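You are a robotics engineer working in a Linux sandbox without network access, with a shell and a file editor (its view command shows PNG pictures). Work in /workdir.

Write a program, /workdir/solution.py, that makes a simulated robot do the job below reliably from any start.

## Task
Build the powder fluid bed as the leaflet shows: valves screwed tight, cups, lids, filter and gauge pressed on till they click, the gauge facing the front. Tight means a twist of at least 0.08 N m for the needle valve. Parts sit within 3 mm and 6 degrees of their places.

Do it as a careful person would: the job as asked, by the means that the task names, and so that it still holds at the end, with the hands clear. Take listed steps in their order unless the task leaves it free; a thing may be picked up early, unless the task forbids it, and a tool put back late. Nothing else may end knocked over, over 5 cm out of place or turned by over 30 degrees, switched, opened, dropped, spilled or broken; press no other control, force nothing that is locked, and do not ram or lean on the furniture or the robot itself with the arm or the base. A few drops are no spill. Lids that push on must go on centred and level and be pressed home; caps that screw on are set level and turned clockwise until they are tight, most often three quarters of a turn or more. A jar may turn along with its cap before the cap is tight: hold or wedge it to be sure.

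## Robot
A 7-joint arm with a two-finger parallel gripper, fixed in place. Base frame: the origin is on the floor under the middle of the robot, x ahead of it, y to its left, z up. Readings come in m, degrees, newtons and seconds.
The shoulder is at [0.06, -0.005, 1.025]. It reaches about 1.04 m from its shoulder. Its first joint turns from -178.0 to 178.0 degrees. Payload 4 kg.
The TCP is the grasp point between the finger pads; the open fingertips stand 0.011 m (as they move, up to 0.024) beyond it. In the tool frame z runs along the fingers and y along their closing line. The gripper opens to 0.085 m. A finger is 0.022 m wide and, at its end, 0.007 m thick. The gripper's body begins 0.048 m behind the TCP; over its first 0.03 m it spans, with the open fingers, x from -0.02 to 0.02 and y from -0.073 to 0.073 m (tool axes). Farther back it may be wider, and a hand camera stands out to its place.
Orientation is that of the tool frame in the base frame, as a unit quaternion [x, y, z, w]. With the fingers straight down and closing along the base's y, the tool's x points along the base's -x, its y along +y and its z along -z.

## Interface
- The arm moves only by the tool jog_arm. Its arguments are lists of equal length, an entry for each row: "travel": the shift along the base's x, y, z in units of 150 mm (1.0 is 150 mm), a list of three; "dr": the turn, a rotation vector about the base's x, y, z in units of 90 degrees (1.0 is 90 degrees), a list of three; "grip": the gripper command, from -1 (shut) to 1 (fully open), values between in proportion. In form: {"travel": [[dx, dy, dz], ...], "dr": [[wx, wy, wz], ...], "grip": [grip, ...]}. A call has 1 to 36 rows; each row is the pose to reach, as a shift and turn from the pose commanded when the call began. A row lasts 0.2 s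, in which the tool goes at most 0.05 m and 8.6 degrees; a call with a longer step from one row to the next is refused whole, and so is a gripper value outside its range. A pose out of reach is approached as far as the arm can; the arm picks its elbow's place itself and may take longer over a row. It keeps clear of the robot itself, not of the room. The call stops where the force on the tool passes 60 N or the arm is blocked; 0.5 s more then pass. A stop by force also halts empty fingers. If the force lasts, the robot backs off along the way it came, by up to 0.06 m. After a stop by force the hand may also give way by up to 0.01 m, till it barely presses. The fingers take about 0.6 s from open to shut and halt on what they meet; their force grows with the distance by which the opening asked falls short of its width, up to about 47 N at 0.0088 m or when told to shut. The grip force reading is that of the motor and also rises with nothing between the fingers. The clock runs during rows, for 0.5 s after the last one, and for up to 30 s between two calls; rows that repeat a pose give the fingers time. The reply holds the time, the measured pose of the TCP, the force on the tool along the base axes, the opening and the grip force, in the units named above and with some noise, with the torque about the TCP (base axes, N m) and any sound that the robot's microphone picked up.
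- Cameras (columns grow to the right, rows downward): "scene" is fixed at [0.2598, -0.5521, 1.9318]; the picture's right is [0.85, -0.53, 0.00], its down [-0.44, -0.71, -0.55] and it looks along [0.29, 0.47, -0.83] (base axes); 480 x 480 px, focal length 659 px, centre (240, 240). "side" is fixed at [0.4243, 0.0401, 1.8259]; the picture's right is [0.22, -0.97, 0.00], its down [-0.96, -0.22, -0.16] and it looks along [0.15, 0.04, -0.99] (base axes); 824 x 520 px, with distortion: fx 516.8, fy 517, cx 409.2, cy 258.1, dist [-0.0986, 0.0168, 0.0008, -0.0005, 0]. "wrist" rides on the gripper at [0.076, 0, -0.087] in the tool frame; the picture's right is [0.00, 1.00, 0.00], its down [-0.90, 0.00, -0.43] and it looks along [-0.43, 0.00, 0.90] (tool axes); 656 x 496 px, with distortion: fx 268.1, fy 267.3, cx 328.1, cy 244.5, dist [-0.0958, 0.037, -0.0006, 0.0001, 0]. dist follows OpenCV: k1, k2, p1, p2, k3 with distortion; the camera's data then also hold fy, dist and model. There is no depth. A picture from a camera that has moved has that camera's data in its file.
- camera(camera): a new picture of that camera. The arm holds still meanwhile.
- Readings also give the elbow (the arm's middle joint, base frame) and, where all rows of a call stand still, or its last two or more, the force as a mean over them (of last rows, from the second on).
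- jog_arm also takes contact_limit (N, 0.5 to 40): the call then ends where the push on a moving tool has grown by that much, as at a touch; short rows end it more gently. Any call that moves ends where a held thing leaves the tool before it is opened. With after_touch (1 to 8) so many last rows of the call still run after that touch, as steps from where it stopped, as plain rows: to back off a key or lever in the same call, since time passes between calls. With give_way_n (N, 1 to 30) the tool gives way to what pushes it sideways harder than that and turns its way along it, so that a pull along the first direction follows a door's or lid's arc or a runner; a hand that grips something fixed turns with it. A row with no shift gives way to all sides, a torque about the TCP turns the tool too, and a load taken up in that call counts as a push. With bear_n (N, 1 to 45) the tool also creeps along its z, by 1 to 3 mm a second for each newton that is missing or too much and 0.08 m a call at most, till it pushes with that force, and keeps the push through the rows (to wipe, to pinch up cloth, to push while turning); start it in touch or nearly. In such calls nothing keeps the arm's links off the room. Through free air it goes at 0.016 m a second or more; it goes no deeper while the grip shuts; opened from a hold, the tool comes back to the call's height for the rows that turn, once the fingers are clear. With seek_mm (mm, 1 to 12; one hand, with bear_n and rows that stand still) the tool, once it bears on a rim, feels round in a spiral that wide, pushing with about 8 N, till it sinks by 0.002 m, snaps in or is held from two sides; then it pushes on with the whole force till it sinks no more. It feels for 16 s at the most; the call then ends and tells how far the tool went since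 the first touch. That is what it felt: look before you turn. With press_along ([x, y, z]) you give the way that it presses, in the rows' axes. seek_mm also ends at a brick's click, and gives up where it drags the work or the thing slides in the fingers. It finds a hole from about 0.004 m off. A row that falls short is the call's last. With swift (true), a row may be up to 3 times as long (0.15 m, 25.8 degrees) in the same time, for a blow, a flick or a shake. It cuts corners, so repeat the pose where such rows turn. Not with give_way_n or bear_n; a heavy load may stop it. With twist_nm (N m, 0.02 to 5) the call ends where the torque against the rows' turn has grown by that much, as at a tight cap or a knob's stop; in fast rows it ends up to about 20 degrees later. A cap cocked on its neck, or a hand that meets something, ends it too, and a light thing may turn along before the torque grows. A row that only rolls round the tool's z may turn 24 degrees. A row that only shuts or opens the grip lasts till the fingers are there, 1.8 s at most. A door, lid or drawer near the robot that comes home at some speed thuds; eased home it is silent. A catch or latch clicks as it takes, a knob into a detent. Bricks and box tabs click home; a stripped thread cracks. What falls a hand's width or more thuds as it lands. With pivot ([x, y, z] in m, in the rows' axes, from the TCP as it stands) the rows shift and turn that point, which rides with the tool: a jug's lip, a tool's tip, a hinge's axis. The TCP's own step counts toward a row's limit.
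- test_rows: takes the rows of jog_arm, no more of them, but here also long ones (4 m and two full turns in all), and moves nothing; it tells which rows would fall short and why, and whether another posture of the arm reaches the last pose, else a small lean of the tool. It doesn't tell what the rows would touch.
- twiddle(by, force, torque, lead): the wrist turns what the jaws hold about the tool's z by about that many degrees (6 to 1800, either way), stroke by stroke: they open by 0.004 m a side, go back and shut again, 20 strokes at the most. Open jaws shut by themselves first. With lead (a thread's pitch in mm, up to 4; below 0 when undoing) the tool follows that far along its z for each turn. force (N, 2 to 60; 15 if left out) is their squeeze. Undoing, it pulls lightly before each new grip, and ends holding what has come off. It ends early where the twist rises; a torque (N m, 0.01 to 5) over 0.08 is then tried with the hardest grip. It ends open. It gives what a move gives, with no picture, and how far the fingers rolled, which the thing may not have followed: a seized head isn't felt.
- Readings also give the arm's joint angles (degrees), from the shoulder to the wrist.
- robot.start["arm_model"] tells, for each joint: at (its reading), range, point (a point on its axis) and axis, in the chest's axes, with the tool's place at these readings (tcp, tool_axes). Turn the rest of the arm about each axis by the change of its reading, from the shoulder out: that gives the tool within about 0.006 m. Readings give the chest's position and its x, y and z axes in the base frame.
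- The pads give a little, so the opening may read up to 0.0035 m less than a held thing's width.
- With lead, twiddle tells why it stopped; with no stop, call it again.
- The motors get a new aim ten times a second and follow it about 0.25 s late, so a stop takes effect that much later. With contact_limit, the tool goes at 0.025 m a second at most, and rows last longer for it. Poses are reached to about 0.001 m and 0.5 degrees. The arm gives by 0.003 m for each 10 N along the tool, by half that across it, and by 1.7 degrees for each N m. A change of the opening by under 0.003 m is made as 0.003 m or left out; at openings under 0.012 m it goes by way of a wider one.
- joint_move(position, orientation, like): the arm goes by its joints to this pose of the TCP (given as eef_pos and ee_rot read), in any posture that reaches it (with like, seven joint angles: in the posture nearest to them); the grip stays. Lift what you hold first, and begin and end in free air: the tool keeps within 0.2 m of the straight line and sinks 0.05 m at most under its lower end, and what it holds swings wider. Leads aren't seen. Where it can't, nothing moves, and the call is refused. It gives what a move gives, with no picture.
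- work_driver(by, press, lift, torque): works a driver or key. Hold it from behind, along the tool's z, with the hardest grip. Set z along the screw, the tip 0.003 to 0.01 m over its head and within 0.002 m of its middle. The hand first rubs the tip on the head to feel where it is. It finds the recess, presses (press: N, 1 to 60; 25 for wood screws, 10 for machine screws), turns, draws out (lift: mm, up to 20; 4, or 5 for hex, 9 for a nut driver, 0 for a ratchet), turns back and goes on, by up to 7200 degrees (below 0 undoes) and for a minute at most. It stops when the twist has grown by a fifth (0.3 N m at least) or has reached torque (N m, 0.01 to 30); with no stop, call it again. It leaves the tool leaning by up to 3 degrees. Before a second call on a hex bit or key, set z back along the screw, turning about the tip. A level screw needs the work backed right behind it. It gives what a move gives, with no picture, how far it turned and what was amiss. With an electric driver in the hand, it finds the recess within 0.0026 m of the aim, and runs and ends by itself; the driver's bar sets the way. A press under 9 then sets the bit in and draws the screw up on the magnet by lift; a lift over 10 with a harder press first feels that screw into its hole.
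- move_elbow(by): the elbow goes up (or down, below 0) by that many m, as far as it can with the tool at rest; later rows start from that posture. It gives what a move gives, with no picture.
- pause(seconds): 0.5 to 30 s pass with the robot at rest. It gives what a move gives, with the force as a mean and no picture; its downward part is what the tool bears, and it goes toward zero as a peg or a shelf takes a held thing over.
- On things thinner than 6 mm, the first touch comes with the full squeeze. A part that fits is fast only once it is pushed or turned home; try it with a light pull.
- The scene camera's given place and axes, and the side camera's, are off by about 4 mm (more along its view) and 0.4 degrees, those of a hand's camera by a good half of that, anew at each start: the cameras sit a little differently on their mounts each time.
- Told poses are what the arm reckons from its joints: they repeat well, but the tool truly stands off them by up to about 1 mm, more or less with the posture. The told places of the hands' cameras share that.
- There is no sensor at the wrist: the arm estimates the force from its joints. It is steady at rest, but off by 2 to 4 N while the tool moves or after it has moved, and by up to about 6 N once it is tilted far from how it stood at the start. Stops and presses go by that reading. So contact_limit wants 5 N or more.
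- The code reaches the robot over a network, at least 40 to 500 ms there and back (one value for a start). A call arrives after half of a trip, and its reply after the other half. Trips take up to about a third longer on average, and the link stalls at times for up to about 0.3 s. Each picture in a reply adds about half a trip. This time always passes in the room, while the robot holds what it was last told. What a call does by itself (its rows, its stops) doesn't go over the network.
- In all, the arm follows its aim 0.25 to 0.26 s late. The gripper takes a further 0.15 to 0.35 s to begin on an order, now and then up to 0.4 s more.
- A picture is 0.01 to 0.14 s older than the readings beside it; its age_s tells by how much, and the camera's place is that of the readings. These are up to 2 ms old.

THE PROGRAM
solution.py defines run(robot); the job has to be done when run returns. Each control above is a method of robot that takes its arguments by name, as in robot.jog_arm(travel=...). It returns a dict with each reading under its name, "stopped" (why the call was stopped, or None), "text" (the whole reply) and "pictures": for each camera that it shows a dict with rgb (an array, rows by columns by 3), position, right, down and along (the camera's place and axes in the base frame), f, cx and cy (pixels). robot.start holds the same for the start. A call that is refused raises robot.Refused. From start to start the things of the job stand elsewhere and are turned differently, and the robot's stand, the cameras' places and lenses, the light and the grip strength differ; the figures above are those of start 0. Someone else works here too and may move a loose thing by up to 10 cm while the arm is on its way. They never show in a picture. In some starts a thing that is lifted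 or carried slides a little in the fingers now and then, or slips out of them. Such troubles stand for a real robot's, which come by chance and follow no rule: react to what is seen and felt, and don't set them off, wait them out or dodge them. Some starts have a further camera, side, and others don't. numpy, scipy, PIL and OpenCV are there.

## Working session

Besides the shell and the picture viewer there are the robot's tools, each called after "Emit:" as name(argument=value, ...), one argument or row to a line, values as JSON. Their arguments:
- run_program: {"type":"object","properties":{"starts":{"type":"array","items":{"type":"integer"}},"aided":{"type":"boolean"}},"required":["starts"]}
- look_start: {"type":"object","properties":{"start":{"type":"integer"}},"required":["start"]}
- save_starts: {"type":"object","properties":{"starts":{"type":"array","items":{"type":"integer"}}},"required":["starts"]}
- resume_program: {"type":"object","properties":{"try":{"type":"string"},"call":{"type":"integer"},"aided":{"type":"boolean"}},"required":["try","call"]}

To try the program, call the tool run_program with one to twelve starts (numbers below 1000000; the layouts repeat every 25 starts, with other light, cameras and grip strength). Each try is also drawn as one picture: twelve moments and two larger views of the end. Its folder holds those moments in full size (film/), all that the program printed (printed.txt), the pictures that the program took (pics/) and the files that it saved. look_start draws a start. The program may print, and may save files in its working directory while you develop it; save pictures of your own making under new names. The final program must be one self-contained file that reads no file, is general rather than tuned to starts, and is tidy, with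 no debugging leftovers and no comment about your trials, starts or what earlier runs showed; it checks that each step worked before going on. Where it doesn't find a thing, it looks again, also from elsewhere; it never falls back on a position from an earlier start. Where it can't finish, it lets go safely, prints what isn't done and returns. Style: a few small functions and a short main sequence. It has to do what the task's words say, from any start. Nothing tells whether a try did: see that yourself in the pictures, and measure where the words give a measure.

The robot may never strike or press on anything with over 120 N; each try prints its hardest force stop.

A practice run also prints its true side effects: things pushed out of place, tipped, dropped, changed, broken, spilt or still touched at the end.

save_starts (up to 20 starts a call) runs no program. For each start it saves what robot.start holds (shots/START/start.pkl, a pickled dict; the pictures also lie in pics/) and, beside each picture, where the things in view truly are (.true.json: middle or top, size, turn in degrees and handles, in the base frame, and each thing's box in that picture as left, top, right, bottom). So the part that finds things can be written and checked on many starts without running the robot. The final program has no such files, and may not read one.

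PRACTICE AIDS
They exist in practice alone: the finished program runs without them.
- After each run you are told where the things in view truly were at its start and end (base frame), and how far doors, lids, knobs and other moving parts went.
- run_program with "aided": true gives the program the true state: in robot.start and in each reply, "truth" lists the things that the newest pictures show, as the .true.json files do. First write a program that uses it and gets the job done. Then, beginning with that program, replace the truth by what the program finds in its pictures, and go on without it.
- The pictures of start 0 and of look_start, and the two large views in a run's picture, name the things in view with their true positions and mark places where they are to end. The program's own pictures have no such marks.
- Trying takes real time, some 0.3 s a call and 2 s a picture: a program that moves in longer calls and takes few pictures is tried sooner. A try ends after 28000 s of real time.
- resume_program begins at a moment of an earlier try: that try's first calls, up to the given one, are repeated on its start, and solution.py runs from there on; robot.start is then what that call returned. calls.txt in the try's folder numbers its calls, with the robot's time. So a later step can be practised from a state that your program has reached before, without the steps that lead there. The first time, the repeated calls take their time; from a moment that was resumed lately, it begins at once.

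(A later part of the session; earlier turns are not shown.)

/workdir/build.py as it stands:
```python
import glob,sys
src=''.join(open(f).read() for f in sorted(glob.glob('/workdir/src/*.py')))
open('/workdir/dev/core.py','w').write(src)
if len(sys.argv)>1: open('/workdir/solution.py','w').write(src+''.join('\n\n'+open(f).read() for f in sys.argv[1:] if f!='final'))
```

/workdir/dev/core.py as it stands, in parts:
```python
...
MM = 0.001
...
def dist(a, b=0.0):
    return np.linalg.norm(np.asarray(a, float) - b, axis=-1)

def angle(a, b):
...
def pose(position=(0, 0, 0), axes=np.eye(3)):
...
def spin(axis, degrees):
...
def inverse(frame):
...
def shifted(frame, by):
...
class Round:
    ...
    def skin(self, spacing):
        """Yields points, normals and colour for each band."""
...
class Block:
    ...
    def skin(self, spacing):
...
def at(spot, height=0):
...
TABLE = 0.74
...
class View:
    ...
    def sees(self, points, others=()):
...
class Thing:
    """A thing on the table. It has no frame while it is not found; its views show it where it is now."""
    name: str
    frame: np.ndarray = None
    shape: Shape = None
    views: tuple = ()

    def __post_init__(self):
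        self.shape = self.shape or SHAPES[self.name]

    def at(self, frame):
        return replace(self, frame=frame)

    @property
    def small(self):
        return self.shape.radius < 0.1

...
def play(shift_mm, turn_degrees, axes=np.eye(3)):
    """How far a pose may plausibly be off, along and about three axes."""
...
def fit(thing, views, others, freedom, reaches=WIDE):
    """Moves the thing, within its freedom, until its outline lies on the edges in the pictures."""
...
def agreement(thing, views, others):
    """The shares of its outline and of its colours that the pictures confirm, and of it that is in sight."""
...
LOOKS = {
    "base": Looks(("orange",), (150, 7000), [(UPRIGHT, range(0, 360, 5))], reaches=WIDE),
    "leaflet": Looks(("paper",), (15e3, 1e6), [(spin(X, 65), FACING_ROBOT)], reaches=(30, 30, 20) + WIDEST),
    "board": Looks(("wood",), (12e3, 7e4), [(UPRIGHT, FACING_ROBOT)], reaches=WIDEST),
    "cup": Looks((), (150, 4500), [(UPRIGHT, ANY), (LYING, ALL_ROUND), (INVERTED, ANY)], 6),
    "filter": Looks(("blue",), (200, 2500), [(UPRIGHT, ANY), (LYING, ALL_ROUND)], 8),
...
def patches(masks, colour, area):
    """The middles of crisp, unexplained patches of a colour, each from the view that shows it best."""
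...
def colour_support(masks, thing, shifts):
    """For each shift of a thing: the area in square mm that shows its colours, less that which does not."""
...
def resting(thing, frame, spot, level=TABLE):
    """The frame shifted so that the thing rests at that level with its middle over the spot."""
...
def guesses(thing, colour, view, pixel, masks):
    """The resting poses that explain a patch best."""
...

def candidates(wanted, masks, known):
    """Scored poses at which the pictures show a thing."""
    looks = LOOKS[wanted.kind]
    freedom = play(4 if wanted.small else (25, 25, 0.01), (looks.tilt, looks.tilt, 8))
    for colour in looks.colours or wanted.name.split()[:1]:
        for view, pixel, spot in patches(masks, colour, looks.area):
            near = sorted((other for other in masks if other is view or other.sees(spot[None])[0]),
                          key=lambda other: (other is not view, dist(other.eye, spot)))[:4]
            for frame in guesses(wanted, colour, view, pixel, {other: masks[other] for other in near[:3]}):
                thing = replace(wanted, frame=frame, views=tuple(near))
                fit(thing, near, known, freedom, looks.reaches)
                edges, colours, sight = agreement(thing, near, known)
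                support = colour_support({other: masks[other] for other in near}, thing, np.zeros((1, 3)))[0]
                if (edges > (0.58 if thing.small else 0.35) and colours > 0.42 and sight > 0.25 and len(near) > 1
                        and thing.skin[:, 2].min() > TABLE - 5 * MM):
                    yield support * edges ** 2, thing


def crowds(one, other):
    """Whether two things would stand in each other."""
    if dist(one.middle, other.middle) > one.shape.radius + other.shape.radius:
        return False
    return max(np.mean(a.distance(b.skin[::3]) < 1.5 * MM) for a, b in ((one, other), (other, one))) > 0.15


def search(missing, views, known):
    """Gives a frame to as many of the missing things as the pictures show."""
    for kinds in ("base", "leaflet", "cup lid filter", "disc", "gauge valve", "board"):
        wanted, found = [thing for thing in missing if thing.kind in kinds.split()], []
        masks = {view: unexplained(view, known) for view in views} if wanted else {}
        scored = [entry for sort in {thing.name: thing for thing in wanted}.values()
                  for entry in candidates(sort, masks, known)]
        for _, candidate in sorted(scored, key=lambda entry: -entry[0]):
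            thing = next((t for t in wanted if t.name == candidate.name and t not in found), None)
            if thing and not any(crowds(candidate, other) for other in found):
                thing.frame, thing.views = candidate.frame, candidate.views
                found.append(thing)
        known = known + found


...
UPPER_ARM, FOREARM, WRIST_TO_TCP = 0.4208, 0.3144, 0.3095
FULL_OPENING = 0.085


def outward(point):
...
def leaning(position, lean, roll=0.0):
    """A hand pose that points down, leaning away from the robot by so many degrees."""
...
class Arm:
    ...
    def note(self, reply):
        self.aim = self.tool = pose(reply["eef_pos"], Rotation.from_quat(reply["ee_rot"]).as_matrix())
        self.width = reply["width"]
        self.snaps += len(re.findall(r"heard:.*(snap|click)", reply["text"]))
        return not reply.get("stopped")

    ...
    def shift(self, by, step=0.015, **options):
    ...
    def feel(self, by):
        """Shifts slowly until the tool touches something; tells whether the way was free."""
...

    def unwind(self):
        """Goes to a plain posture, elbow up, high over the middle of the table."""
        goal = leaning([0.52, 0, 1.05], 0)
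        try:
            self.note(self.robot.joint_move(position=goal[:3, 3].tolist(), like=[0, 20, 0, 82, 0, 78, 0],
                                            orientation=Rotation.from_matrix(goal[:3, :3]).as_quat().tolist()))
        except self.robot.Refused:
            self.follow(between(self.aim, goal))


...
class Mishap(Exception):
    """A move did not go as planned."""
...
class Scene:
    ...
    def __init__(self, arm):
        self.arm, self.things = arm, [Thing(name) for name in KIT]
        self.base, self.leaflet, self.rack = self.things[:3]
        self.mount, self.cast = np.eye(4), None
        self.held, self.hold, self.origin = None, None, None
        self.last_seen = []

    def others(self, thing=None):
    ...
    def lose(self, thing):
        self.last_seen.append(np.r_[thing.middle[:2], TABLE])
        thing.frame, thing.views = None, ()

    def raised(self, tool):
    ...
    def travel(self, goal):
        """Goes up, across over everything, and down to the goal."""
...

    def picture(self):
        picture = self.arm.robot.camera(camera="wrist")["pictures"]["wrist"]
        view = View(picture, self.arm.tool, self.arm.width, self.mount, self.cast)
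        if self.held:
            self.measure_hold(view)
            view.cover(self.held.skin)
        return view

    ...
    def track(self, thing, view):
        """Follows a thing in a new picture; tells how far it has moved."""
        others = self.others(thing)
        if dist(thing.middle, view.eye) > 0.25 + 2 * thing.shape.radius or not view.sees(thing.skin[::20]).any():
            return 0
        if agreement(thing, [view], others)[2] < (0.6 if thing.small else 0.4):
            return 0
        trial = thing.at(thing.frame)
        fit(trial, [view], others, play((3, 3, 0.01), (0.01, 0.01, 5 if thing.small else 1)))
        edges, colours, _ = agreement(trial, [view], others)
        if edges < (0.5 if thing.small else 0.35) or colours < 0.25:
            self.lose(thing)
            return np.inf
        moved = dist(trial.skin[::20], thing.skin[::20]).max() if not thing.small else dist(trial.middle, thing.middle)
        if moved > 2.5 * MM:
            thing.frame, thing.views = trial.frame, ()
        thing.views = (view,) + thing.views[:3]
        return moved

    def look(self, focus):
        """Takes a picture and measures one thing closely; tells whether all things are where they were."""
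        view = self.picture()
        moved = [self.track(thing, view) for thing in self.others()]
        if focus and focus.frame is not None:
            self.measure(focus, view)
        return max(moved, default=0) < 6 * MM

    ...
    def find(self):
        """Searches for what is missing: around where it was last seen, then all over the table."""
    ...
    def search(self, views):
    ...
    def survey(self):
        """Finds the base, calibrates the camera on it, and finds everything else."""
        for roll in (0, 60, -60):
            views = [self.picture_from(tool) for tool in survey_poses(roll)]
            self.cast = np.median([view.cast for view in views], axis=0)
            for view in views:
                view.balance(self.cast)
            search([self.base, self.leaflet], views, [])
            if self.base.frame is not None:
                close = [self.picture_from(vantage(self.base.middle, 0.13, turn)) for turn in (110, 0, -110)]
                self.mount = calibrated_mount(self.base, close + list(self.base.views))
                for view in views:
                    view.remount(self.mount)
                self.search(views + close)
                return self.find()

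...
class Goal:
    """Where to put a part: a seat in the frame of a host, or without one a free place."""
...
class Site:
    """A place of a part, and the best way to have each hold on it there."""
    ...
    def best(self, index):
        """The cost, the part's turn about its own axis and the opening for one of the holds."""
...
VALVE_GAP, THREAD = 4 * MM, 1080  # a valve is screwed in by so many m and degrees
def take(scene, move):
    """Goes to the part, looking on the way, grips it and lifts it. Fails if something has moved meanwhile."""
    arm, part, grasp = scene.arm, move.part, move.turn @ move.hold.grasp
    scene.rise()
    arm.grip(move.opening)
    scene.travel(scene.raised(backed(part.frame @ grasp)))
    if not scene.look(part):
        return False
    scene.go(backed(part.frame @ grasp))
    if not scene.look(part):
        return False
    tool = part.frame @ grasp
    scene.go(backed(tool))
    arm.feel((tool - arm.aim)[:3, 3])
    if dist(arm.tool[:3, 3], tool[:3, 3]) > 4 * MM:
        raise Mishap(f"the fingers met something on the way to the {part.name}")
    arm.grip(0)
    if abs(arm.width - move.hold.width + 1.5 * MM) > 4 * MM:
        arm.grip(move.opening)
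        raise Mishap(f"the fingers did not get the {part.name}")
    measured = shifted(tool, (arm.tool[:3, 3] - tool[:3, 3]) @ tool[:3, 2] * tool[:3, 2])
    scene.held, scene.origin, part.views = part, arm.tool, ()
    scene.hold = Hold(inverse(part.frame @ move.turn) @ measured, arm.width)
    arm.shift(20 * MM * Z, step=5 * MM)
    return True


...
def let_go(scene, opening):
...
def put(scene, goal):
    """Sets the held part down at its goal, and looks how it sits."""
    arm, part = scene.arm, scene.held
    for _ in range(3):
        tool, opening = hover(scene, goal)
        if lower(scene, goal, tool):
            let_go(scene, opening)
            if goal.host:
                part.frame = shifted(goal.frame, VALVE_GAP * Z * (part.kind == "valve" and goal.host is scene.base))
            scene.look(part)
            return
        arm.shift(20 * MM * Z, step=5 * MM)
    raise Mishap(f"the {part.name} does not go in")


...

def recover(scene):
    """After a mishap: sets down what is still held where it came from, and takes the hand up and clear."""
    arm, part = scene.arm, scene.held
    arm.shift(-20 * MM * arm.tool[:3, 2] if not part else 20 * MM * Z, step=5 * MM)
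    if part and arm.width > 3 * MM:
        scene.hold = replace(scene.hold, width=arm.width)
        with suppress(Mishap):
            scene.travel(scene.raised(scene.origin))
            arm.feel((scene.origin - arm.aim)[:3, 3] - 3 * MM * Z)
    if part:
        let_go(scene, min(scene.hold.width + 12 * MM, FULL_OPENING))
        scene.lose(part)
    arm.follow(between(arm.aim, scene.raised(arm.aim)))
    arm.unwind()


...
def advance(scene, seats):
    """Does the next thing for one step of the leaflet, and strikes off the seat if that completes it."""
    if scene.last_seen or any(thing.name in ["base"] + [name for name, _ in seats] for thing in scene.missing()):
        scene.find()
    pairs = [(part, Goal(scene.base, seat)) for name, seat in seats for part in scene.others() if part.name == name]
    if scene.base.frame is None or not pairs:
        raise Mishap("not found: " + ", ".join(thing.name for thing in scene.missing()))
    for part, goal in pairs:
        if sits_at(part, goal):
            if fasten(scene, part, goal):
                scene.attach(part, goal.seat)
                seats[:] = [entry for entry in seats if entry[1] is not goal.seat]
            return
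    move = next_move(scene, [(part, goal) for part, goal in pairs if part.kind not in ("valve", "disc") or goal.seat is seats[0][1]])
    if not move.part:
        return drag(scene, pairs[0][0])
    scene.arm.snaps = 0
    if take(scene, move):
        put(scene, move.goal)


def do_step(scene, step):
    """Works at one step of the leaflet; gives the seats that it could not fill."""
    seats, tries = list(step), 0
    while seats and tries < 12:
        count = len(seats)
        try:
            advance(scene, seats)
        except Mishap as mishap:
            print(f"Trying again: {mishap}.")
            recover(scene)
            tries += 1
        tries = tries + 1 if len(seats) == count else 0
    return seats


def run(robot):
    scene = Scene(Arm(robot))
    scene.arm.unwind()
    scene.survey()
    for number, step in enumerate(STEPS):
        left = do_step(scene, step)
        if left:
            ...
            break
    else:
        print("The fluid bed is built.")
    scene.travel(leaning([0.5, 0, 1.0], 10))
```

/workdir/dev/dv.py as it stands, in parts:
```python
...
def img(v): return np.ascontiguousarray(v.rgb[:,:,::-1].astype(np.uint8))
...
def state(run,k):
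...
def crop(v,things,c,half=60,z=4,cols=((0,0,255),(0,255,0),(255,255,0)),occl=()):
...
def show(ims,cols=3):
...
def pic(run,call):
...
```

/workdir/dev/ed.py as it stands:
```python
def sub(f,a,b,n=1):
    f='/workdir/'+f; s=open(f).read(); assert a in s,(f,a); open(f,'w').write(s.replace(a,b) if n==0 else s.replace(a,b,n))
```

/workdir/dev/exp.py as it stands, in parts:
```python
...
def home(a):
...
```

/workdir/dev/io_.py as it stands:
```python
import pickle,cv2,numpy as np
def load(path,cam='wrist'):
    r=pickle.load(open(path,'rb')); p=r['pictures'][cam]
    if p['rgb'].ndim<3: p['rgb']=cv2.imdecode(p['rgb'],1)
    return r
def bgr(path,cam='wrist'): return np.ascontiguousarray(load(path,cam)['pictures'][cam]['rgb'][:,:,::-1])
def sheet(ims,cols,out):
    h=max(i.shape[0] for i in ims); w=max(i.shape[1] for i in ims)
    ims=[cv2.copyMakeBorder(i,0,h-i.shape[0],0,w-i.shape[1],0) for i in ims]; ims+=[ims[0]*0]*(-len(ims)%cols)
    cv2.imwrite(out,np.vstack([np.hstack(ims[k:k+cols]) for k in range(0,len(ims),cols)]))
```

```bash
cd /workdir; for r in 015_start53 015_start59 015_start61; do grep -E -A1 "^SEARCH|moved inf" runs/$r/log.txt | grep -E "moved inf|^    [a-z]" | grep -v -E "NONE|board" | cut -c1-130 | tail -n +1 | head -9; done; cat > /tmp/t.py <<'E'
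import sys; sys.path.insert(0,'/workdir/dev')
from dv import *
ims=[]
for run,c,name in (('015_start53',416,'purple cup'),('015_start53',474,'orange cup'),('015_start59',616,'filter')):
    k=pic(run,c); v,_=state(run,k); _,sc=state(run,k+3); t=[t for t in sc.things if t.name==name][0]; ims.append(crop(v,[t],t.middle,105,2))
run='015_start60'
for c in (474,679):
    k=pic(run,c); v,sc=state(run,k); ims.append(cv2.resize(img(v),(420,420))); print(np.median(v.even.reshape(-1,3),0))
ims.append(cv2.resize(np.dstack([v.layers['wood']]*3),(420,420)))
show(ims)
E
python3 /tmp/t.py
```

```text
    disc [652.9, 193.1, 744.1] [0.95, 0.89, 1.0] err[-1.1, 0.1, -0.9] tilt 0/0
   track purple cup [565.1, -34.5, 766.0] moved inf agr [0.33, 0.78, 1.0] 
    purple cup [555.5, -36.0, 764.6] [0.96, 0.86, 1.0] err[-0.5, -0.0, -0.4] tilt 91/91
   track orange cup [610.4, -94.7, 765.7] moved inf agr [0.21, 0.7, 1.0] 
    orange cup [604.1, -101.3, 765.6] [0.97, 0.85, 1.0] err[-0.9, 0.7, 0.6] tilt 92/91
    disc [701.0, 215.9, 745.5] [0.98, 0.96, 1.0] err[-1.0, -1.1, 0.5] tilt 0/0
    green cup [728.9, 370.1, 788.1] [0.87, 0.84, 1.0] err[-0.1, -1.9, 0.1] tilt 0/0
   track orange lid [707.4, -244.1, 766.5] moved inf agr [0.05, 0.0, 1.0] 
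    orange lid [715.2, -190.9, 764.4] [0.96, 0.99, 1.0] err[-1.8, -1.9, -0.6] tilt 0/0
   track filter [595.3, 204.6, 754.1] moved inf agr [0.21, 0.47, 1.0] 
    filter [595.4, 190.1, 753.5] [0.82, 0.87, 1.0] err[-0.6, -0.9, -0.5] tilt 89/90
   track purple cup [564.9, -5.6, 765.0] moved inf agr [0.46, 0.74, 1.0] 
    purple cup [555.9, -6.1, 765.3] [0.96, 0.64, 1.0] err[0.9, 0.9, 0.3] tilt 92/91
   track purple cup [626.9, 174.7, 810.1] moved inf agr [0.47, 0.95, 0.94] 
[0.976298   0.9606556  0.88607776]
[1.1387275  1.1024871  0.99716294]
```

View /workdir/v/a.png

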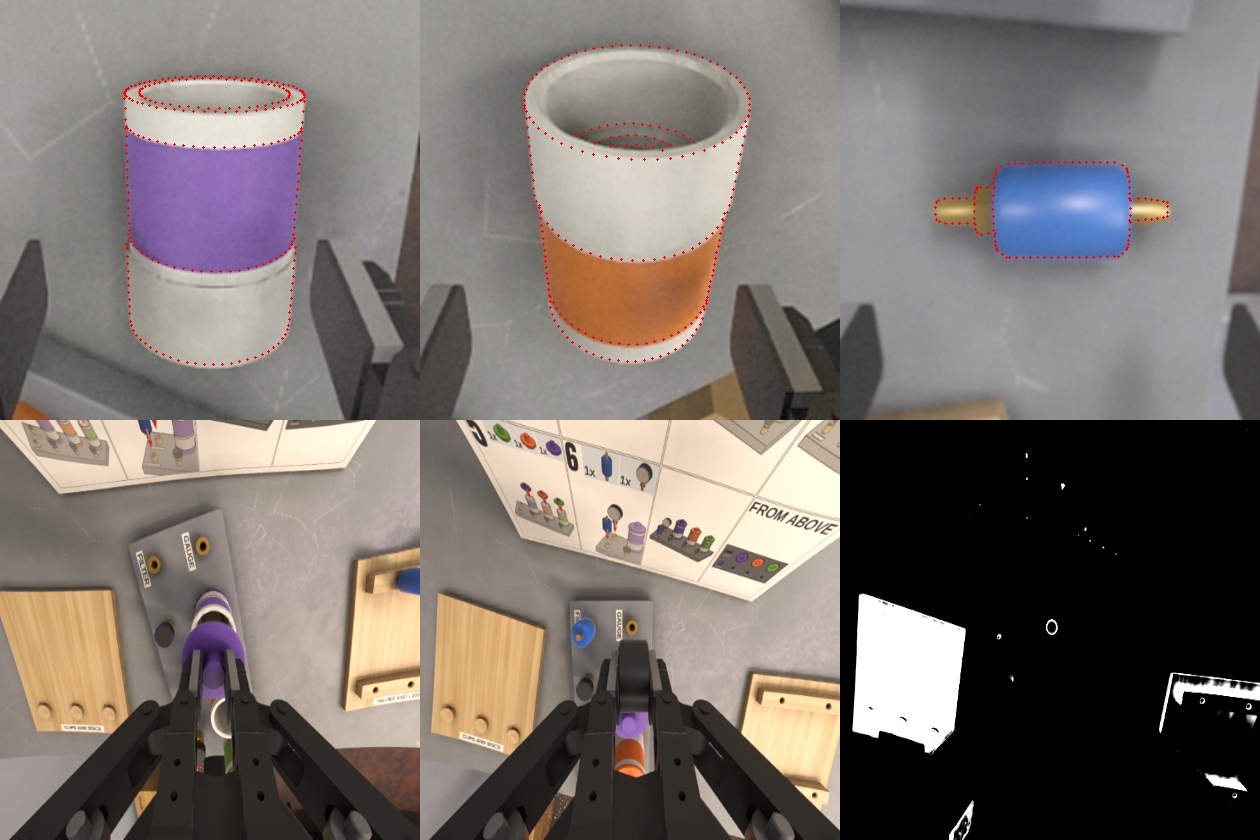

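```bash
cd /workdir; cat > /tmp/e.py <<'E'
import sys; sys.path.insert(0,'/workdir/dev')
from ed import sub
sub('src/e_match.py','''    views: tuple = ()

    def __post''','''    views: tuple = ()
    last_frame: np.ndarray = None

    def __post''')
s=open('/workdir/src/f_find.py').read()
a=s.index('def candidates'); b=s.index('def crowds')
s=s[:a]+'''def leads(wanted, masks):
    """Poses worth trying for a thing, each with the views that show its place."""
    def near(spot, first=None):
        return sorted((view for view in masks if view is first or view.sees(spot[None])[0]),
                      key=lambda view: (view is not first, dist(view.eye, spot)))[:4]

    looks = LOOKS[wanted.kind]
    if wanted.last_frame is not None:
        yield wanted.last_frame, near(wanted.at(wanted.last_frame).middle)
    for colour in looks.colours or wanted.name.split()[:1]:
        for view, pixel, spot in patches(masks, colour, looks.area):
            views = near(spot, view)
            for frame in guesses(wanted, colour, view, pixel, {other: masks[other] for other in views[:3]}):
                yield frame, views


def candidates(wanted, masks, known):
    """Scored poses at which the pictures show a thing."""
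    looks = LOOKS[wanted.kind]
    freedom = play(4 if wanted.small else (25, 25, 0.01), (looks.tilt, looks.tilt, 8))
    for frame, views in leads(wanted, masks):
        thing = replace(wanted, frame=frame, views=tuple(views))
        fit(thing, views, known, freedom, looks.reaches)
        edges, colours, sight = agreement(thing, views, known)
        if (len(views) > 1 and edges > (0.58 if thing.small else 0.35) and colours > (0.42 if edges < 0.7 else 0.3)
                and sight > 0.25 and thing.skin[:, 2].min() > TABLE - 5 * MM):
            yield colour_support({view: masks[view] for view in views}, thing, np.zeros((1, 3)))[0] * edges ** 2, thing


'''+s[b:]
open('/workdir/src/f_find.py','w').write(s)
sub('src/f_find.py','''            if thing and not any(crowds(candidate, other) for other in found):''','''            if thing and not any(crowds(candidate, other) for other in known + found if other.small == thing.small):''')
sub('src/g_arm.py','''        self.width = reply["width"]
''','''        self.width, joints = reply["width"], reply["joint angles"]
        self.tangled = abs(joints[2]) > 60 or abs(joints[4]) > 90 or joints[5] < 0
''')
s=open('/workdir/src/g_arm.py').read()
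s=s[:s.index('    def unwind')]+'''    def unwind(self):
        """Goes to a plain posture, elbow up, high over the middle of the table."""
        with suppress(self.robot.Refused):
            self.note(self.robot.joint_move(position=HOME[:3, 3].tolist(), like=[0, 20, 0, 82, 0, 78, 0],
                                            orientation=Rotation.from_matrix(HOME[:3, :3]).as_quat().tolist()))
'''
open('/workdir/src/g_arm.py','w').write(s)
sub('src/g_arm.py','''FULL_OPENING = 0.085
''','''FULL_OPENING = 0.085
HOME = pose([0.52, 0, 1.05]) @ spin(X, 180)
''')
sub('src/h_scene.py','''        self.held, self.hold, self.origin = None, None, None
''','''        self.held, self.hold, self.surveyed = None, None, False
''')
sub('src/h_scene.py','''        thing.frame, thing.views = None, ()
''','''        thing.frame, thing.views, thing.last_frame = None, (), thing.frame
''')
sub('src/h_scene.py','''    def picture(self):''','''    def home(self):
        with suppress(Mishap):
            self.travel(HOME)
        self.arm.unwind()

    def picture(self):''')
sub('src/h_scene.py','''play((3, 3, 0.01), (0.01, 0.01, 5 if thing.small else 1)))''','''play((3, 3, 0.7 if thing.small else 0.01), (0.01, 0.01, 5 if thing.small else 1)))''')
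sub('src/h_scene.py','''        if edges < (0.5 if thing.small else 0.35) or colours < 0.25:''','''        if edges < 0.35 or thing.small and (edges < 0.5 or colours < 0.25):''')
sub('src/h_scene.py','''        moved = [self.track(thing, view) for thing in self.others()]''','''        moved = [self.track(thing, view) for thing in self.others()
                 if thing is focus or angle(view.eye - thing.middle, Z) < 68 or thing is self.leaflet]''')
sub('src/h_scene.py','''        """Finds the base, calibrates the camera on it, and finds everything else."""
''','''        """Finds the base, calibrates the camera on it, and finds everything else."""
        self.arm.unwind()
''')
sub('src/h_scene.py','''                self.search(views + close)
                return self.find()''','''                self.surveyed = True
                return self.search(views + close)
        raise Mishap("the base is not in sight")''')
sub('src/j_act.py','''    scene.held, scene.origin, part.views = part, arm.tool, ()''','''    scene.held, part.views = part, ()''')
sub('src/j_act.py','''                part.frame = shifted(goal.frame, VALVE_GAP * Z * (part.kind == "valve" and goal.host is scene.base))
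''','''                gap = VALVE_GAP if part.kind == "valve" else MM * (not arm.snaps)
                part.frame = shifted(goal.frame, gap * Z * (goal.host is scene.base))
''')
s=open('/workdir/src/j_act.py').read()
s=s[:s.index('def recover')]+'''def set_aside(scene):
    """Sets the held part down on a free spot, the same way up."""
    part = scene.held
    frame = scene.arm.tool @ inverse(scene.hold.grasp)
    goals = [Goal(None, resting(part, spin(Z, heading) @ frame, spot, spot[2]))
             for spot in free_spots(scene, part) for heading in range(0, 360, 45)]
    put(scene, min(goals, key=lambda goal: Site(scene, part, goal, [scene.hold]).best(0)[0]))


def recover(scene):
    """After a mishap: sets down what is still held, and takes the hand up and clear."""
    arm = scene.arm
    arm.shift(20 * MM * (Z if scene.held else -arm.tool[:3, 2]), step=5 * MM)
    if scene.held and arm.width > 3 * MM:
        scene.hold = replace(scene.hold, width=arm.width)
        try:
            set_aside(scene)
        except Mishap:
            arm.feel((TABLE - arm.tool[2, 3]) * Z * (arm.width > 3 * MM))
    if part := scene.held:
        let_go(scene, min(scene.hold.width + 12 * MM, FULL_OPENING))
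        scene.lose(part)
    scene.home()
'''
open('/workdir/src/j_act.py','w').write(s)
sub('src/k_main.py','''    if scene.last_seen or''','''    if not scene.surveyed:
        scene.survey()
        scene.find()
    if scene.arm.tangled:
        scene.home()
    if scene.last_seen or''')
sub('src/k_main.py','tries < 12','tries < 18')
sub('src/k_main.py','''        except Mishap as mishap:''','''        except (Mishap, scene.arm.robot.Refused) as mishap:''')
sub('src/k_main.py','''    scene.arm.unwind()
    scene.survey()
''','')
sub('src/k_main.py','''    scene.travel(leaning([0.5, 0, 1.0], 10))''','''    scene.home()''')
E
python3 /tmp/e.py; python3 build.py dev/hook.py dev/hook2.py; python3 -c "
import sys; sys.path.insert(0,'dev')
from core import *
print(HOME,leaning([.52,0,1.05],0).round(3))"
```

```text
[[ 1.0000000e+00  0.0000000e+00  0.0000000e+00  5.2000000e-01]
 [ 0.0000000e+00 -1.0000000e+00 -1.2246468e-16  0.0000000e+00]
 [ 0.0000000e+00  1.2246468e-16 -1.0000000e+00  1.0500000e+00]
 [ 0.0000000e+00  0.0000000e+00  0.0000000e+00  1.0000000e+00]] [[ 1.    0.    0.    0.52]
 [ 0.   -1.    0.    0.  ]
 [ 0.    0.   -1.    1.05]
 [ 0.    0.    0.    1.  ]]
```

```bash
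cd /workdir; cat > /tmp/e.py <<'E'
import sys; sys.path.insert(0,'/workdir/dev')
from ed import sub
sub('src/j_act.py','''        try:
            set_aside(scene)
        except Mishap:
            arm.feel((TABLE - arm.tool[2, 3]) * Z * (arm.width > 3 * MM))
''','''        with suppress(Mishap):
            set_aside(scene)
    if scene.held and arm.width > 3 * MM:
        arm.feel((TABLE - arm.tool[2, 3]) * Z)
''')
sub('src/j_act.py','''    put(scene, min(goals, key=lambda goal: Site(scene, part, goal, [scene.hold]).best(0)[0]))
''','''    if goals:
        put(scene, min(goals, key=lambda goal: Site(scene, part, goal, [scene.hold]).best(0)[0]))
''')
E
python3 /tmp/e.py; python3 build.py dev/hook.py dev/hook2.py
```

```text
(no output)
```

Emit:
run_program(
  starts=[62,63,64,65,66,67],
  aided=true,
)

```text
start 62: the program ran to its end; ended at 1279 s after 705 calls; force stops 0; side effects: none; picture: runs/016_start62/film.png
truly, at the start (base frame, m): fluid bed base middle [0.682, 0.006, 0.765], turned -89.0 degrees; porous disc middle [0.602, 0.391, 0.763], turned 0.0 degrees; porous disc middle [0.602, 0.325, 0.763], turned 0.0 degrees; porous disc middle [0.601, 0.259, 0.763], turned 0.0 degrees; powder cup middle [0.755, 0.27, 0.777], turned -109.0 degrees; cup lid middle [0.666, -0.341, 0.765], turned -88.0 degrees; needle valve middle [0.594, -0.284, 0.772], turned -88.0 degrees; powder cup middle [0.751, 0.36, 0.777], turned -12.0 degrees; cup lid middle [0.669, -0.407, 0.765], turned -88.0 degrees; needle valve middle [0.596, -0.344, 0.772], turned -88.0 degrees; powder cup middle [0.678, 0.324, 0.788], turned -90.0 degrees; cup lid middle [0.663, -0.275, 0.765], turned -88.0 degrees; needle valve middle [0.599, -0.404, 0.772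], turned -88.0 degrees; air gauge middle [0.746, -0.383, 0.787], turned -88.0 degrees; air filter middle [0.712, -0.268, 0.766], turned -176.0 degrees; cup and disc board middle [0.67, 0.324, 0.749], turned -90.0 degrees
truly, at the end (base frame, m): fluid bed base middle [0.682, 0.005, 0.765], turned -89.0 degrees; porous disc middle [0.715, -0.11, 0.791], turned -48.0 degrees; porous disc middle [0.713, -0.025, 0.791], turned -32.0 degrees; porous disc middle [0.711, 0.06, 0.791], turned -19.0 degrees; powder cup middle [0.711, 0.061, 0.81], turned 115.0 degrees; cup lid middle [0.711, 0.061, 0.853], turned -59.0 degrees; needle valve middle [0.641, 0.059, 0.783], turned -54.0 degrees; powder cup middle [0.713, -0.024, 0.81], turned 130.0 degrees; cup lid middle [0.713, -0.024, 0.853], turned -60.0 degrees; needle valve middle [0.643, -0.026, 0.783], turned -53.0 degrees; powder cup middle [0.715, -0.109, 0.81], turned -127.0 degrees; cup lid middle [0.715, -0.109, 0.853], turned -59.0 degrees; needle valve middle [0.645, -0.111, 0.783], turned -56.0 degrees; air gauge middle [0.714, 0.134, 0.799], turned -88.0 degrees; air filter middle [0.644, 0.132, 0.8], turned -109.0 degrees
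Trying again: the arm was stopped on its way.
Trying again: there is no way to set the filter down there.
The fluid bed is built.
cpu 177 calls 705 t 1278.9

start 63: the program ran to its end; ended at 1208 s after 583 calls; force stops 0; side effects: none; picture: runs/016_start63/film.png
truly, at the start (base frame, m): fluid bed base middle [0.678, 0.004, 0.765], turned 10.0 degrees; porous disc middle [0.644, 0.38, 0.763], turned -23.0 degrees; porous disc middle [0.618, 0.319, 0.763], turned -23.0 degrees; porous disc middle [0.592, 0.258, 0.763], turned -23.0 degrees; powder cup middle [0.72, 0.211, 0.788], turned -113.0 degrees; cup lid middle [0.665, -0.333, 0.765], turned -105.0 degrees; needle valve middle [0.612, -0.258, 0.772], turned -105.0 degrees; powder cup middle [0.766, 0.321, 0.788], turned -113.0 degrees; cup lid middle [0.648, -0.397, 0.765], turned -105.0 degrees; needle valve middle [0.597, -0.316, 0.772], turned -105.0 degrees; powder cup middle [0.688, 0.29, 0.788], turned -113.0 degrees; cup lid middle [0.682, -0.27, 0.765], turned -105.0 degrees; needle valve middle [0.629, -0.509, 0.753], turned -21.0 degrees; air gauge middle [0.729, -0.397, 0.787], turned -105.0 degrees; air filter middle [0.752, -0.31, 0.788], turned -105.0 degrees; valve and lid board middle [0.663, -0.333, 0.753], turned -105.0 degrees
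truly, at the end (base frame, m): fluid bed base middle [0.677, 0.004, 0.765], turned 10.0 degrees; porous disc middle [0.785, 0.053, 0.791], turned -34.0 degrees; porous disc middle [0.617, 0.024, 0.791], turned -31.0 degrees; porous disc middle [0.702, 0.038, 0.791], turned -33.0 degrees; powder cup middle [0.618, 0.024, 0.81], turned -136.0 degrees; cup lid middle [0.618, 0.024, 0.853], turned -68.0 degrees; needle valve middle [0.713, -0.031, 0.783], turned -96.0 degrees; powder cup middle [0.701, 0.038, 0.81], turned -131.0 degrees; cup lid middle [0.701, 0.038, 0.853], turned -57.0 degrees; needle valve middle [0.629, -0.045, 0.783], turned -81.0 degrees; powder cup middle [0.785, 0.053, 0.81], turned -133.0 degrees; cup lid middle [0.785, 0.053, 0.853], turned -67.0 degrees; needle valve middle [0.797, -0.016, 0.783], turned 38.0 degrees; air gauge middle [0.545, 0.017, 0.799], turned 10.0 degrees; air filter middle [0.557, -0.052, 0.8], turned -88.0 degrees
The fluid bed is built.
cpu 140 calls 583 t 1208.3

start 64: the program ran to its end; ended at 1270 s after 614 calls; force stops 0; side effects: none; picture: runs/016_start64/film.png
truly, at the start (base frame, m): fluid bed base middle [0.624, -0.132, 0.765], turned 174.0 degrees; porous disc middle [0.579, 0.299, 0.763], turned -2.0 degrees; porous disc middle [0.577, 0.233, 0.763], turned -2.0 degrees; porous disc middle [0.575, 0.167, 0.763], turned -2.0 degrees; powder cup middle [0.698, 0.145, 0.777], turned 55.0 degrees; cup lid middle [0.645, -0.376, 0.765], turned -110.0 degrees; needle valve middle [0.6, -0.296, 0.772], turned -110.0 degrees; powder cup middle [0.715, 0.289, 0.788], turned -92.0 degrees; cup lid middle [0.589, -0.437, 0.765], turned -126.0 degrees; needle valve middle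 [0.579, -0.352, 0.772], turned -110.0 degrees; powder cup middle [0.653, 0.231, 0.788], turned -92.0 degrees; cup lid middle [0.668, -0.314, 0.765], turned -110.0 degrees; needle valve middle [0.559, -0.409, 0.772], turned -110.0 degrees; air gauge middle [0.654, -0.435, 0.762], turned 81.0 degrees; air filter middle [0.734, -0.361, 0.788], turned -110.0 degrees; cup and disc board middle [0.645, 0.231, 0.749], turned -92.0 degrees
truly, at the end (base frame, m): fluid bed base middle [0.625, -0.133, 0.765], turned 174.0 degrees; porous disc middle [0.677, -0.169, 0.791], turned -54.0 degrees; porous disc middle [0.507, -0.152, 0.791], turned -49.0 degrees; porous disc middle [0.592, -0.16, 0.791], turned -35.0 degrees; powder cup middle [0.677, -0.168, 0.81], turned 124.0 degrees; cup lid middle [0.677, -0.168, 0.853], turned -100.0 degrees; needle valve middle [0.683, -0.099, 0.783], turned -91.0 degrees; powder cup middle [0.592, -0.16, 0.81], turned -131.0 degrees; cup lid middle [0.592, -0.16, 0.853], turned -111.0 degrees; needle valve middle [0.599, -0.09, 0.783], turned -78.0 degrees; powder cup middle [0.507, -0.152, 0.81], turned -144.0 degrees; cup lid middle [0.507, -0.152, 0.853], turned -100.0 degrees; needle valve middle [0.514, -0.082, 0.783], turned -59.0 degrees; air gauge middle [0.749, -0.18, 0.799], turned 174.0 degrees; air filter middle [0.755, -0.111, 0.8], turned -91.0 degrees; cup and disc board middle [0.645, 0.231, 0.749], turned -92.0 degrees
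The fluid bed is built.
cpu 152 calls 614 t 1270.2

start 65: the program ran to its end; ended at 1352 s after 677 calls; force stops 0; side effects: none; picture: runs/016_start65/film.png
truly, at the start (base frame, m): fluid bed base middle [0.754, -0.02, 0.765], turned -97.0 degrees; porous disc middle [0.612, 0.355, 0.763], turned 9.0 degrees; porous disc middle [0.623, 0.29, 0.763], turned 9.0 degrees; porous disc middle [0.633, 0.224, 0.763], turned 9.0 degrees; powder cup middle [0.755, 0.223, 0.777], turned -75.0 degrees; cup lid middle [0.689, -0.314, 0.765], turned -96.0 degrees; needle valve middle [0.597, -0.264, 0.767], turned -151.0 degrees; powder cup middle [0.747, 0.371, 0.788], turned -81.0 degrees; cup lid middle [0.683, -0.379, 0.765], turned -96.0 degrees; needle valve middle [0.62, -0.306, 0.772], turned -96.0 degrees; powder cup middle [0.698, 0.302, 0.788], turned -81.0 degrees; cup lid middle [0.696, -0.248, 0.765], turned -96.0 degrees; needle valve middle [0.614, -0.366, 0.772], turned -96.0 degrees; air gauge middle [0.762, -0.366, 0.787], turned -96.0 degrees; air filter middle [0.772, -0.277, 0.788], turned -96.0 degrees; cup and disc board middle [0.69, 0.3, 0.749], turned -81.0 degrees
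truly, at the end (base frame, m): fluid bed base middle [0.752, -0.018, 0.765], turned -98.0 degrees; porous disc middle [0.777, -0.052, 0.791], turned -32.0 degrees; porous disc middle [0.766, -0.136, 0.791], turned 146.0 degrees; porous disc middle [0.789, 0.032, 0.791], turned -4.0 degrees; powder cup middle [0.789, 0.032, 0.81], turned -140.0 degrees; cup lid middle [0.789, 0.032, 0.853], turned -63.0 degrees; needle valve middle [0.697, -0.127, 0.783], turned 84.0 degrees; powder cup middle [0.778, -0.052, 0.81], turned -109.0 degrees; cup lid middle [0.778, -0.052, 0.853], turned -80.0 degrees; needle valve middle [0.708, -0.043, 0.783], turned -79.0 degrees; powder cup middle [0.766, -0.136, 0.81], turned -121.0 degrees; cup lid middle [0.766, -0.136, 0.853], turned -73.0 degrees; needle valve middle [0.72, 0.042, 0.783], turned -44.0 degrees; air gauge middle [0.804, 0.104, 0.799], turned -98.0 degrees; air filter middle [0.734, 0.113, 0.8], turned -71.0 degrees
Trying again: the arm was stopped on its way.
Trying again: the arm was stopped on its way.
The fluid bed is built.
cpu 169 calls 677 t 1352.2

start 66: the program ran to its end; ended at 1189 s after 628 calls; force stops 0; side effects: none; picture: runs/016_start66/film.png
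truly, at the start (base frame, m): fluid bed base middle [0.634, 0.142, 0.765], turned -77.0 degrees; porous disc middle [0.592, 0.53, 0.763], turned -4.0 degrees; porous disc middle [0.587, 0.464, 0.763], turned -4.0 degrees; porous disc middle [0.582, 0.398, 0.763], turned -4.0 degrees; powder cup middle [0.718, 0.395, 0.788], turned -94.0 degrees; cup lid middle [0.645, -0.15, 0.765], turned -88.0 degrees; needle valve middle [0.573, -0.093, 0.772], turned -88.0 degrees; powder cup middle [0.727, 0.515, 0.788], turned -94.0 degrees; cup lid middle [0.648, -0.216, 0.765], turned -88.0 degrees; needle valve middle [0.603, -0.172, 0.765], turned -13.0 degrees; powder cup middle [0.663, 0.459, 0.788], turned -94.0 degrees; cup lid middle [0.642, -0.084, 0.765], turned -88.0 degrees; needle valve middle [0.578, -0.213, 0.772], turned -88.0 degrees; air gauge middle [0.707, -0.211, 0.784], turned 89.0 degrees; air filter middle [0.721, -0.101, 0.788], turned -88.0 degrees; cup and disc board middle [0.655, 0.459, 0.749], turned -94.0 degrees
truly, at the end (base frame, m): fluid bed base middle [0.634, 0.141, 0.765], turned -77.0 degrees; porous disc middle [0.688, 0.034, 0.791], turned -53.0 degrees; porous disc middle [0.67, 0.118, 0.791], turned -41.0 degrees; porous disc middle [0.651, 0.201, 0.791], turned -43.0 degrees; powder cup middle [0.651, 0.201, 0.81], turned -108.0 degrees; cup lid middle [0.651, 0.201, 0.853], turned -68.0 degrees; needle valve middle [0.583, 0.185, 0.783], turned -71.0 degrees; powder cup middle [0.67, 0.118, 0.81], turned -114.0 degrees; cup lid middle [0.67, 0.118, 0.853], turned -52.0 degrees; needle valve middle [0.621, 0.02, 0.783], turned -134.0 degrees; powder cup middle [0.689, 0.035, 0.81], turned -130.0 degrees; cup lid middle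 [0.689, 0.035, 0.853], turned -80.0 degrees; needle valve middle [0.602, 0.102, 0.783], turned -51.0 degrees; air gauge middle [0.64, 0.273, 0.799], turned -77.0 degrees; air filter middle [0.572, 0.258, 0.8], turned -49.0 degrees; valve and lid board middle [0.643, -0.15, 0.753], turned -88.0 degrees
The fluid bed is built.
cpu 189 calls 628 t 1188.9

start 67: the program ran to its end; ended at 1096 s after 563 calls; force stops 0; side effects: none; picture: runs/016_start67/film.png
truly, at the start (base frame, m): fluid bed base middle [0.674, 0.056, 0.765], turned -89.0 degrees; porous disc middle [0.57, 0.405, 0.763], turned 15.0 degrees; porous disc middle [0.587, 0.342, 0.763], turned 15.0 degrees; porous disc middle [0.604, 0.278, 0.763], turned 15.0 degrees; powder cup middle [0.734, 0.319, 0.788], turned -75.0 degrees; cup lid middle [0.621, -0.236, 0.765], turned -96.0 degrees; needle valve middle [0.557, -0.169, 0.772], turned -96.0 degrees; powder cup middle [0.719, 0.414, 0.777], turned -94.0 degrees; cup lid middle [0.614, -0.302, 0.765], turned -96.0 degrees; needle valve middle [0.525, -0.239, 0.768], turned 125.0 degrees; powder cup middle [0.661, 0.361, 0.788], turned -75.0 degrees; cup lid middle [0.628, -0.17, 0.765], turned -96.0 degrees; needle valve middle [0.545, -0.288, 0.772], turned -96.0 degrees; air gauge middle [0.693, -0.289, 0.787], turned -96.0 degrees; air filter middle [0.703, -0.199, 0.788], turned -96.0 degrees; valve and lid board middle [0.619, -0.236, 0.753], turned -96.0 degrees
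truly, at the end (base frame, m): fluid bed base middle [0.674, 0.056, 0.765], turned -90.0 degrees; porous disc middle [0.706, -0.058, 0.791], turned -28.0 degrees; porous disc middle [0.705, 0.026, 0.791], turned -22.0 degrees; porous disc middle [0.704, 0.112, 0.791], turned 0.0 degrees; powder cup middle [0.704, 0.111, 0.81], turned -73.0 degrees; cup lid middle [0.704, 0.111, 0.853], turned -74.0 degrees; needle valve middle [0.634, 0.111, 0.783], turned -42.0 degrees; powder cup middle [0.705, 0.026, 0.81], turned 114.0 degrees; cup lid middle [0.705, 0.026, 0.853], turned -71.0 degrees; needle valve middle [0.635, -0.059, 0.783], turned 135.0 degrees; powder cup middle [0.705, -0.059, 0.81], turned -116.0 degrees; cup lid middle [0.705, -0.059, 0.853], turned -86.0 degrees; needle valve middle [0.635, 0.026, 0.783], turned -43.0 degrees; air gauge middle [0.709, 0.184, 0.799], turned -90.0 degrees; air filter middle [0.639, 0.184, 0.8], turned -59.0 degrees; valve and lid board middle [0.618, -0.236, 0.753], turned -96.0 degrees
The fluid bed is built.
cpu 171 calls 563 t 1095.7
```

```bash
cd /workdir; python3 dev/dig.py 016 | awk '/^==/{n=0} n++<32'
```

```text
== 016_start62
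404 PLAN 0.7s cost 11.6 orange cup [750.2,357.5,778.7] pitch 105 w49 open 65 holdcost 3.8 -> None [710.0,255.0,777.0] tilt 90
424 track orange cup [685.5,280.0,777.5] moved inf agr [0.34,0.74,1.0]
424 look False 0.3s orange cup NONE
430 SEARCH 1s mount [-2.4  0.7  4. ]
437 track leaflet [943.3,49.2,873.0] moved 11.0 agr [0.81,0.77,0.45]
441 track leaflet [949.2,46.3,873.0] moved 9.4 agr [0.49,0.75,0.73]
447 track leaflet [943.0,48.6,873.0] moved 12.1 agr [0.71,0.82,0.42]
451 track leaflet [949.4,46.5,873.0] moved 8.0 agr [0.54,0.75,0.72]
 #463 j24 p[665.9,249.2,899.3] F[1.4,-2.2,-0.2]  w0.0   ['heard: thud','stopped in row 6: the held thing left the tool
463 RECOVER Mishap('the arm was stopped on its way')
474 SEARCH 1s mount [-2.4  0.7  4. ]
481 track leaflet [943.2,48.4,873.0] moved 9.0 agr [0.56,0.79,0.41]
485 track leaflet [950.0,44.1,873.0] moved 9.8 agr [0.49,0.77,0.68]
591 hold gauge shift(tool) [-1.6,0.1,2.3] rot [0.1,2.4,0.3] [0.87,1.0,0.96] err[-1.2,-1.8,-4.0] tilt 2/0
607 PLAN 3.0s cost 15.9 filter [712.1,-266.6,765.7] pitch 90 w67 open 83 holdcost 5.3 -> None [629.0,-200.0,754.0] tilt 90
642 track leaflet [941.8,50.6,873.0] moved 8.0 agr [0.79,0.79,0.42]
644 track leaflet [948.3,52.7,873.0] moved 7.6 agr [0.44,0.75,0.58]
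648 track leaflet [942.1,54.9,873.0] moved 6.9 agr [0.69,0.78,0.43]
650 track leaflet [948.8,55.1,873.0] moved 8.7 agr [0.46,0.77,0.59]
650 RECOVER Mishap('there is no way to set the filter down there')
656 track cup board [669.7,325.0,749.0] moved 6.7 agr [0.68,0.97,0.61] err[-3.0,5.8,-0.0] tilt 0/0
671 track cup board [665.8,331.2,749.0] moved 8.1 agr [0.9,0.92,0.82] err[-0.6,1.3,-0.0] tilt 0/0
685 hold filter shift(tool) [-3.0,0.9,2.7] rot [-0.1,-2.2,-0.0] [0.68,0.82,0.95] err[-0.9,0.4,-3.1] tilt 2/1
 #689 j10 p[638.7,131.5,826.5] F[2.1,-1.7,1.7]  w28.1  {'bear_n': 12,'seek_mm': 4} ['the tool went since the first touch: [-0.0033,-0.0014,-0.0104]','stopped in row 10: it sank and bears agai
 #702 j10 p[644.7,131.4,845.9] F[-2.4,-1.8,45.5]  w10.3  {'bear_n': 45,'give_way_n': 3} ['heard: snap']
== 016_start63
202 PLAN 0.0s cost 7.1 valve [628.4,-509.5,752.6] pitch 38 w25 open 41 holdcost 1.0 -> base [797.0,-15.0,766.0] tilt 0
222 SITS False valve [2.9,2.6,2.9] 0
565 hold gauge shift(tool) [-0.9,0.4,1.9] rot [0.2,2.0,0.1] [0.77,0.99,0.94] err[2.7,-1.6,-3.6] tilt 1/1
 #569 j10 p[536.7,11.8,826.6] F[-0.7,-0.2,2.5]  w39.2  {'bear_n': 12,'seek_mm': 4} ['the tool went since the first touch: [0.0015,-0.0004,-0.0105]','stopped in row 10: it sank and bears again
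== 016_start64
348 SITS False disc [-2.2,0.3,1.5] 0
367 look True 0.4s disc [510.2,-153.2,793.0] err[3.2,-1.2,2.0] tilt 0/0
416 PLAN 0.6s cost 9.9 purple cup [702.4,141.9,777.9] pitch 90 w49 open 65 holdcost 2.2 -> None [550.0,19.0,765.0] tilt 90
435 track purple cup [550.4,54.7,764.5] moved inf agr [0.35,0.78,1.0]
435 look False 0.2s purple cup NONE
441 SEARCH 1s mount [-2.9 -3.8  3.6]
560 PLAN 1.4s cost 15.9 gauge [655.2,-435.5,762.6] pitch 60 w39 open 55 holdcost 4.4 -> rack board [560.0,-410.0,755.0] tilt 0
== 016_start65
315 look True 0.7s disc [791.2,30.5,794.1] err[1.2,-0.5,3.1] tilt 0/0
334 look True 0.7s disc [780.2,-54.2,794.3] err[1.2,-1.2,3.3] tilt 0/0
 #347 j1 p[763.8,-136.7,828.0] F[0.2,-0.3,-1.9]  w0.0   ['stopped in row 1: the held thing left the tool
347 RECOVER Mishap('the arm was stopped on its way')
358 SEARCH 1s mount [-1.1  0.1  0. ]
377 PLAN 0.3s cost inf
385 DRAG None
391 SEARCH 1s mount [-1.1  0.1  0. ]
410 look True 0.8s disc [769.5,-138.5,794.1] err[0.5,-1.5,3.1] tilt 0/180
 #479 j21 p[762.8,194.0,896.1] F[0.5,0.6,0.0]  w0.0   ['stopped in row 4: the held thing left the tool
479 RECOVER Mishap('the arm was stopped on its way')
490 SEARCH 1s mount [-1.1  0.1  0. ]
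490 PLAN 1.0s cost 12.1 purple cup [756.1,179.7,766.4] pitch 105 w49 open 59 holdcost 3.7 -> None [610.0,-101.0,765.0] tilt 90
509 track purple cup [610.7,-64.9,765.3] moved inf agr [0.28,0.72,1.0]
509 look False 0.3s purple cup NONE
515 SEARCH 1s mount [-1.1  0.1  0. ]
 #547 j10 p[804.4,16.7,865.4] F[0.1,-0.2,4.8]  w38.8  {'bear_n': 45,'give_way_n': 3} ['stops so far: 1','stopped in row 10: the arm was blocked
 #548 j7 p[804.7,16.5,864.9] F[-0.2,-0.1,1.4]  w38.8   ['stops so far: 1','stopped in row 1: the held thing left the tool
549 PRESS_HOME False
 #647 j6 p[736.2,111.5,847.6] F[1.5,0.0,-2.5]  w15.6   ['stops so far: 1','stopped in row 6: the held thing left the tool
== 016_start66
240 PLAN 1.1s cost inf
248 DRAG None
254 SEARCH 3s mount [ 1.9 -0.3  2.3]
527 PLAN 1.4s cost inf
535 DRAG None
541 SEARCH 1s mount [ 1.9 -0.3  2.3]
541 PLAN 1.2s cost inf
549 DRAG None
555 SEARCH 1s mount [ 1.9 -0.3  2.3]
== 016_start67
221 look True 0.3s valve [637.4,-62.8,787.2] err[1.4,-3.8,0.2] tilt 0/0
223 SITS False valve [3.2,1.5,3.9] 0
```

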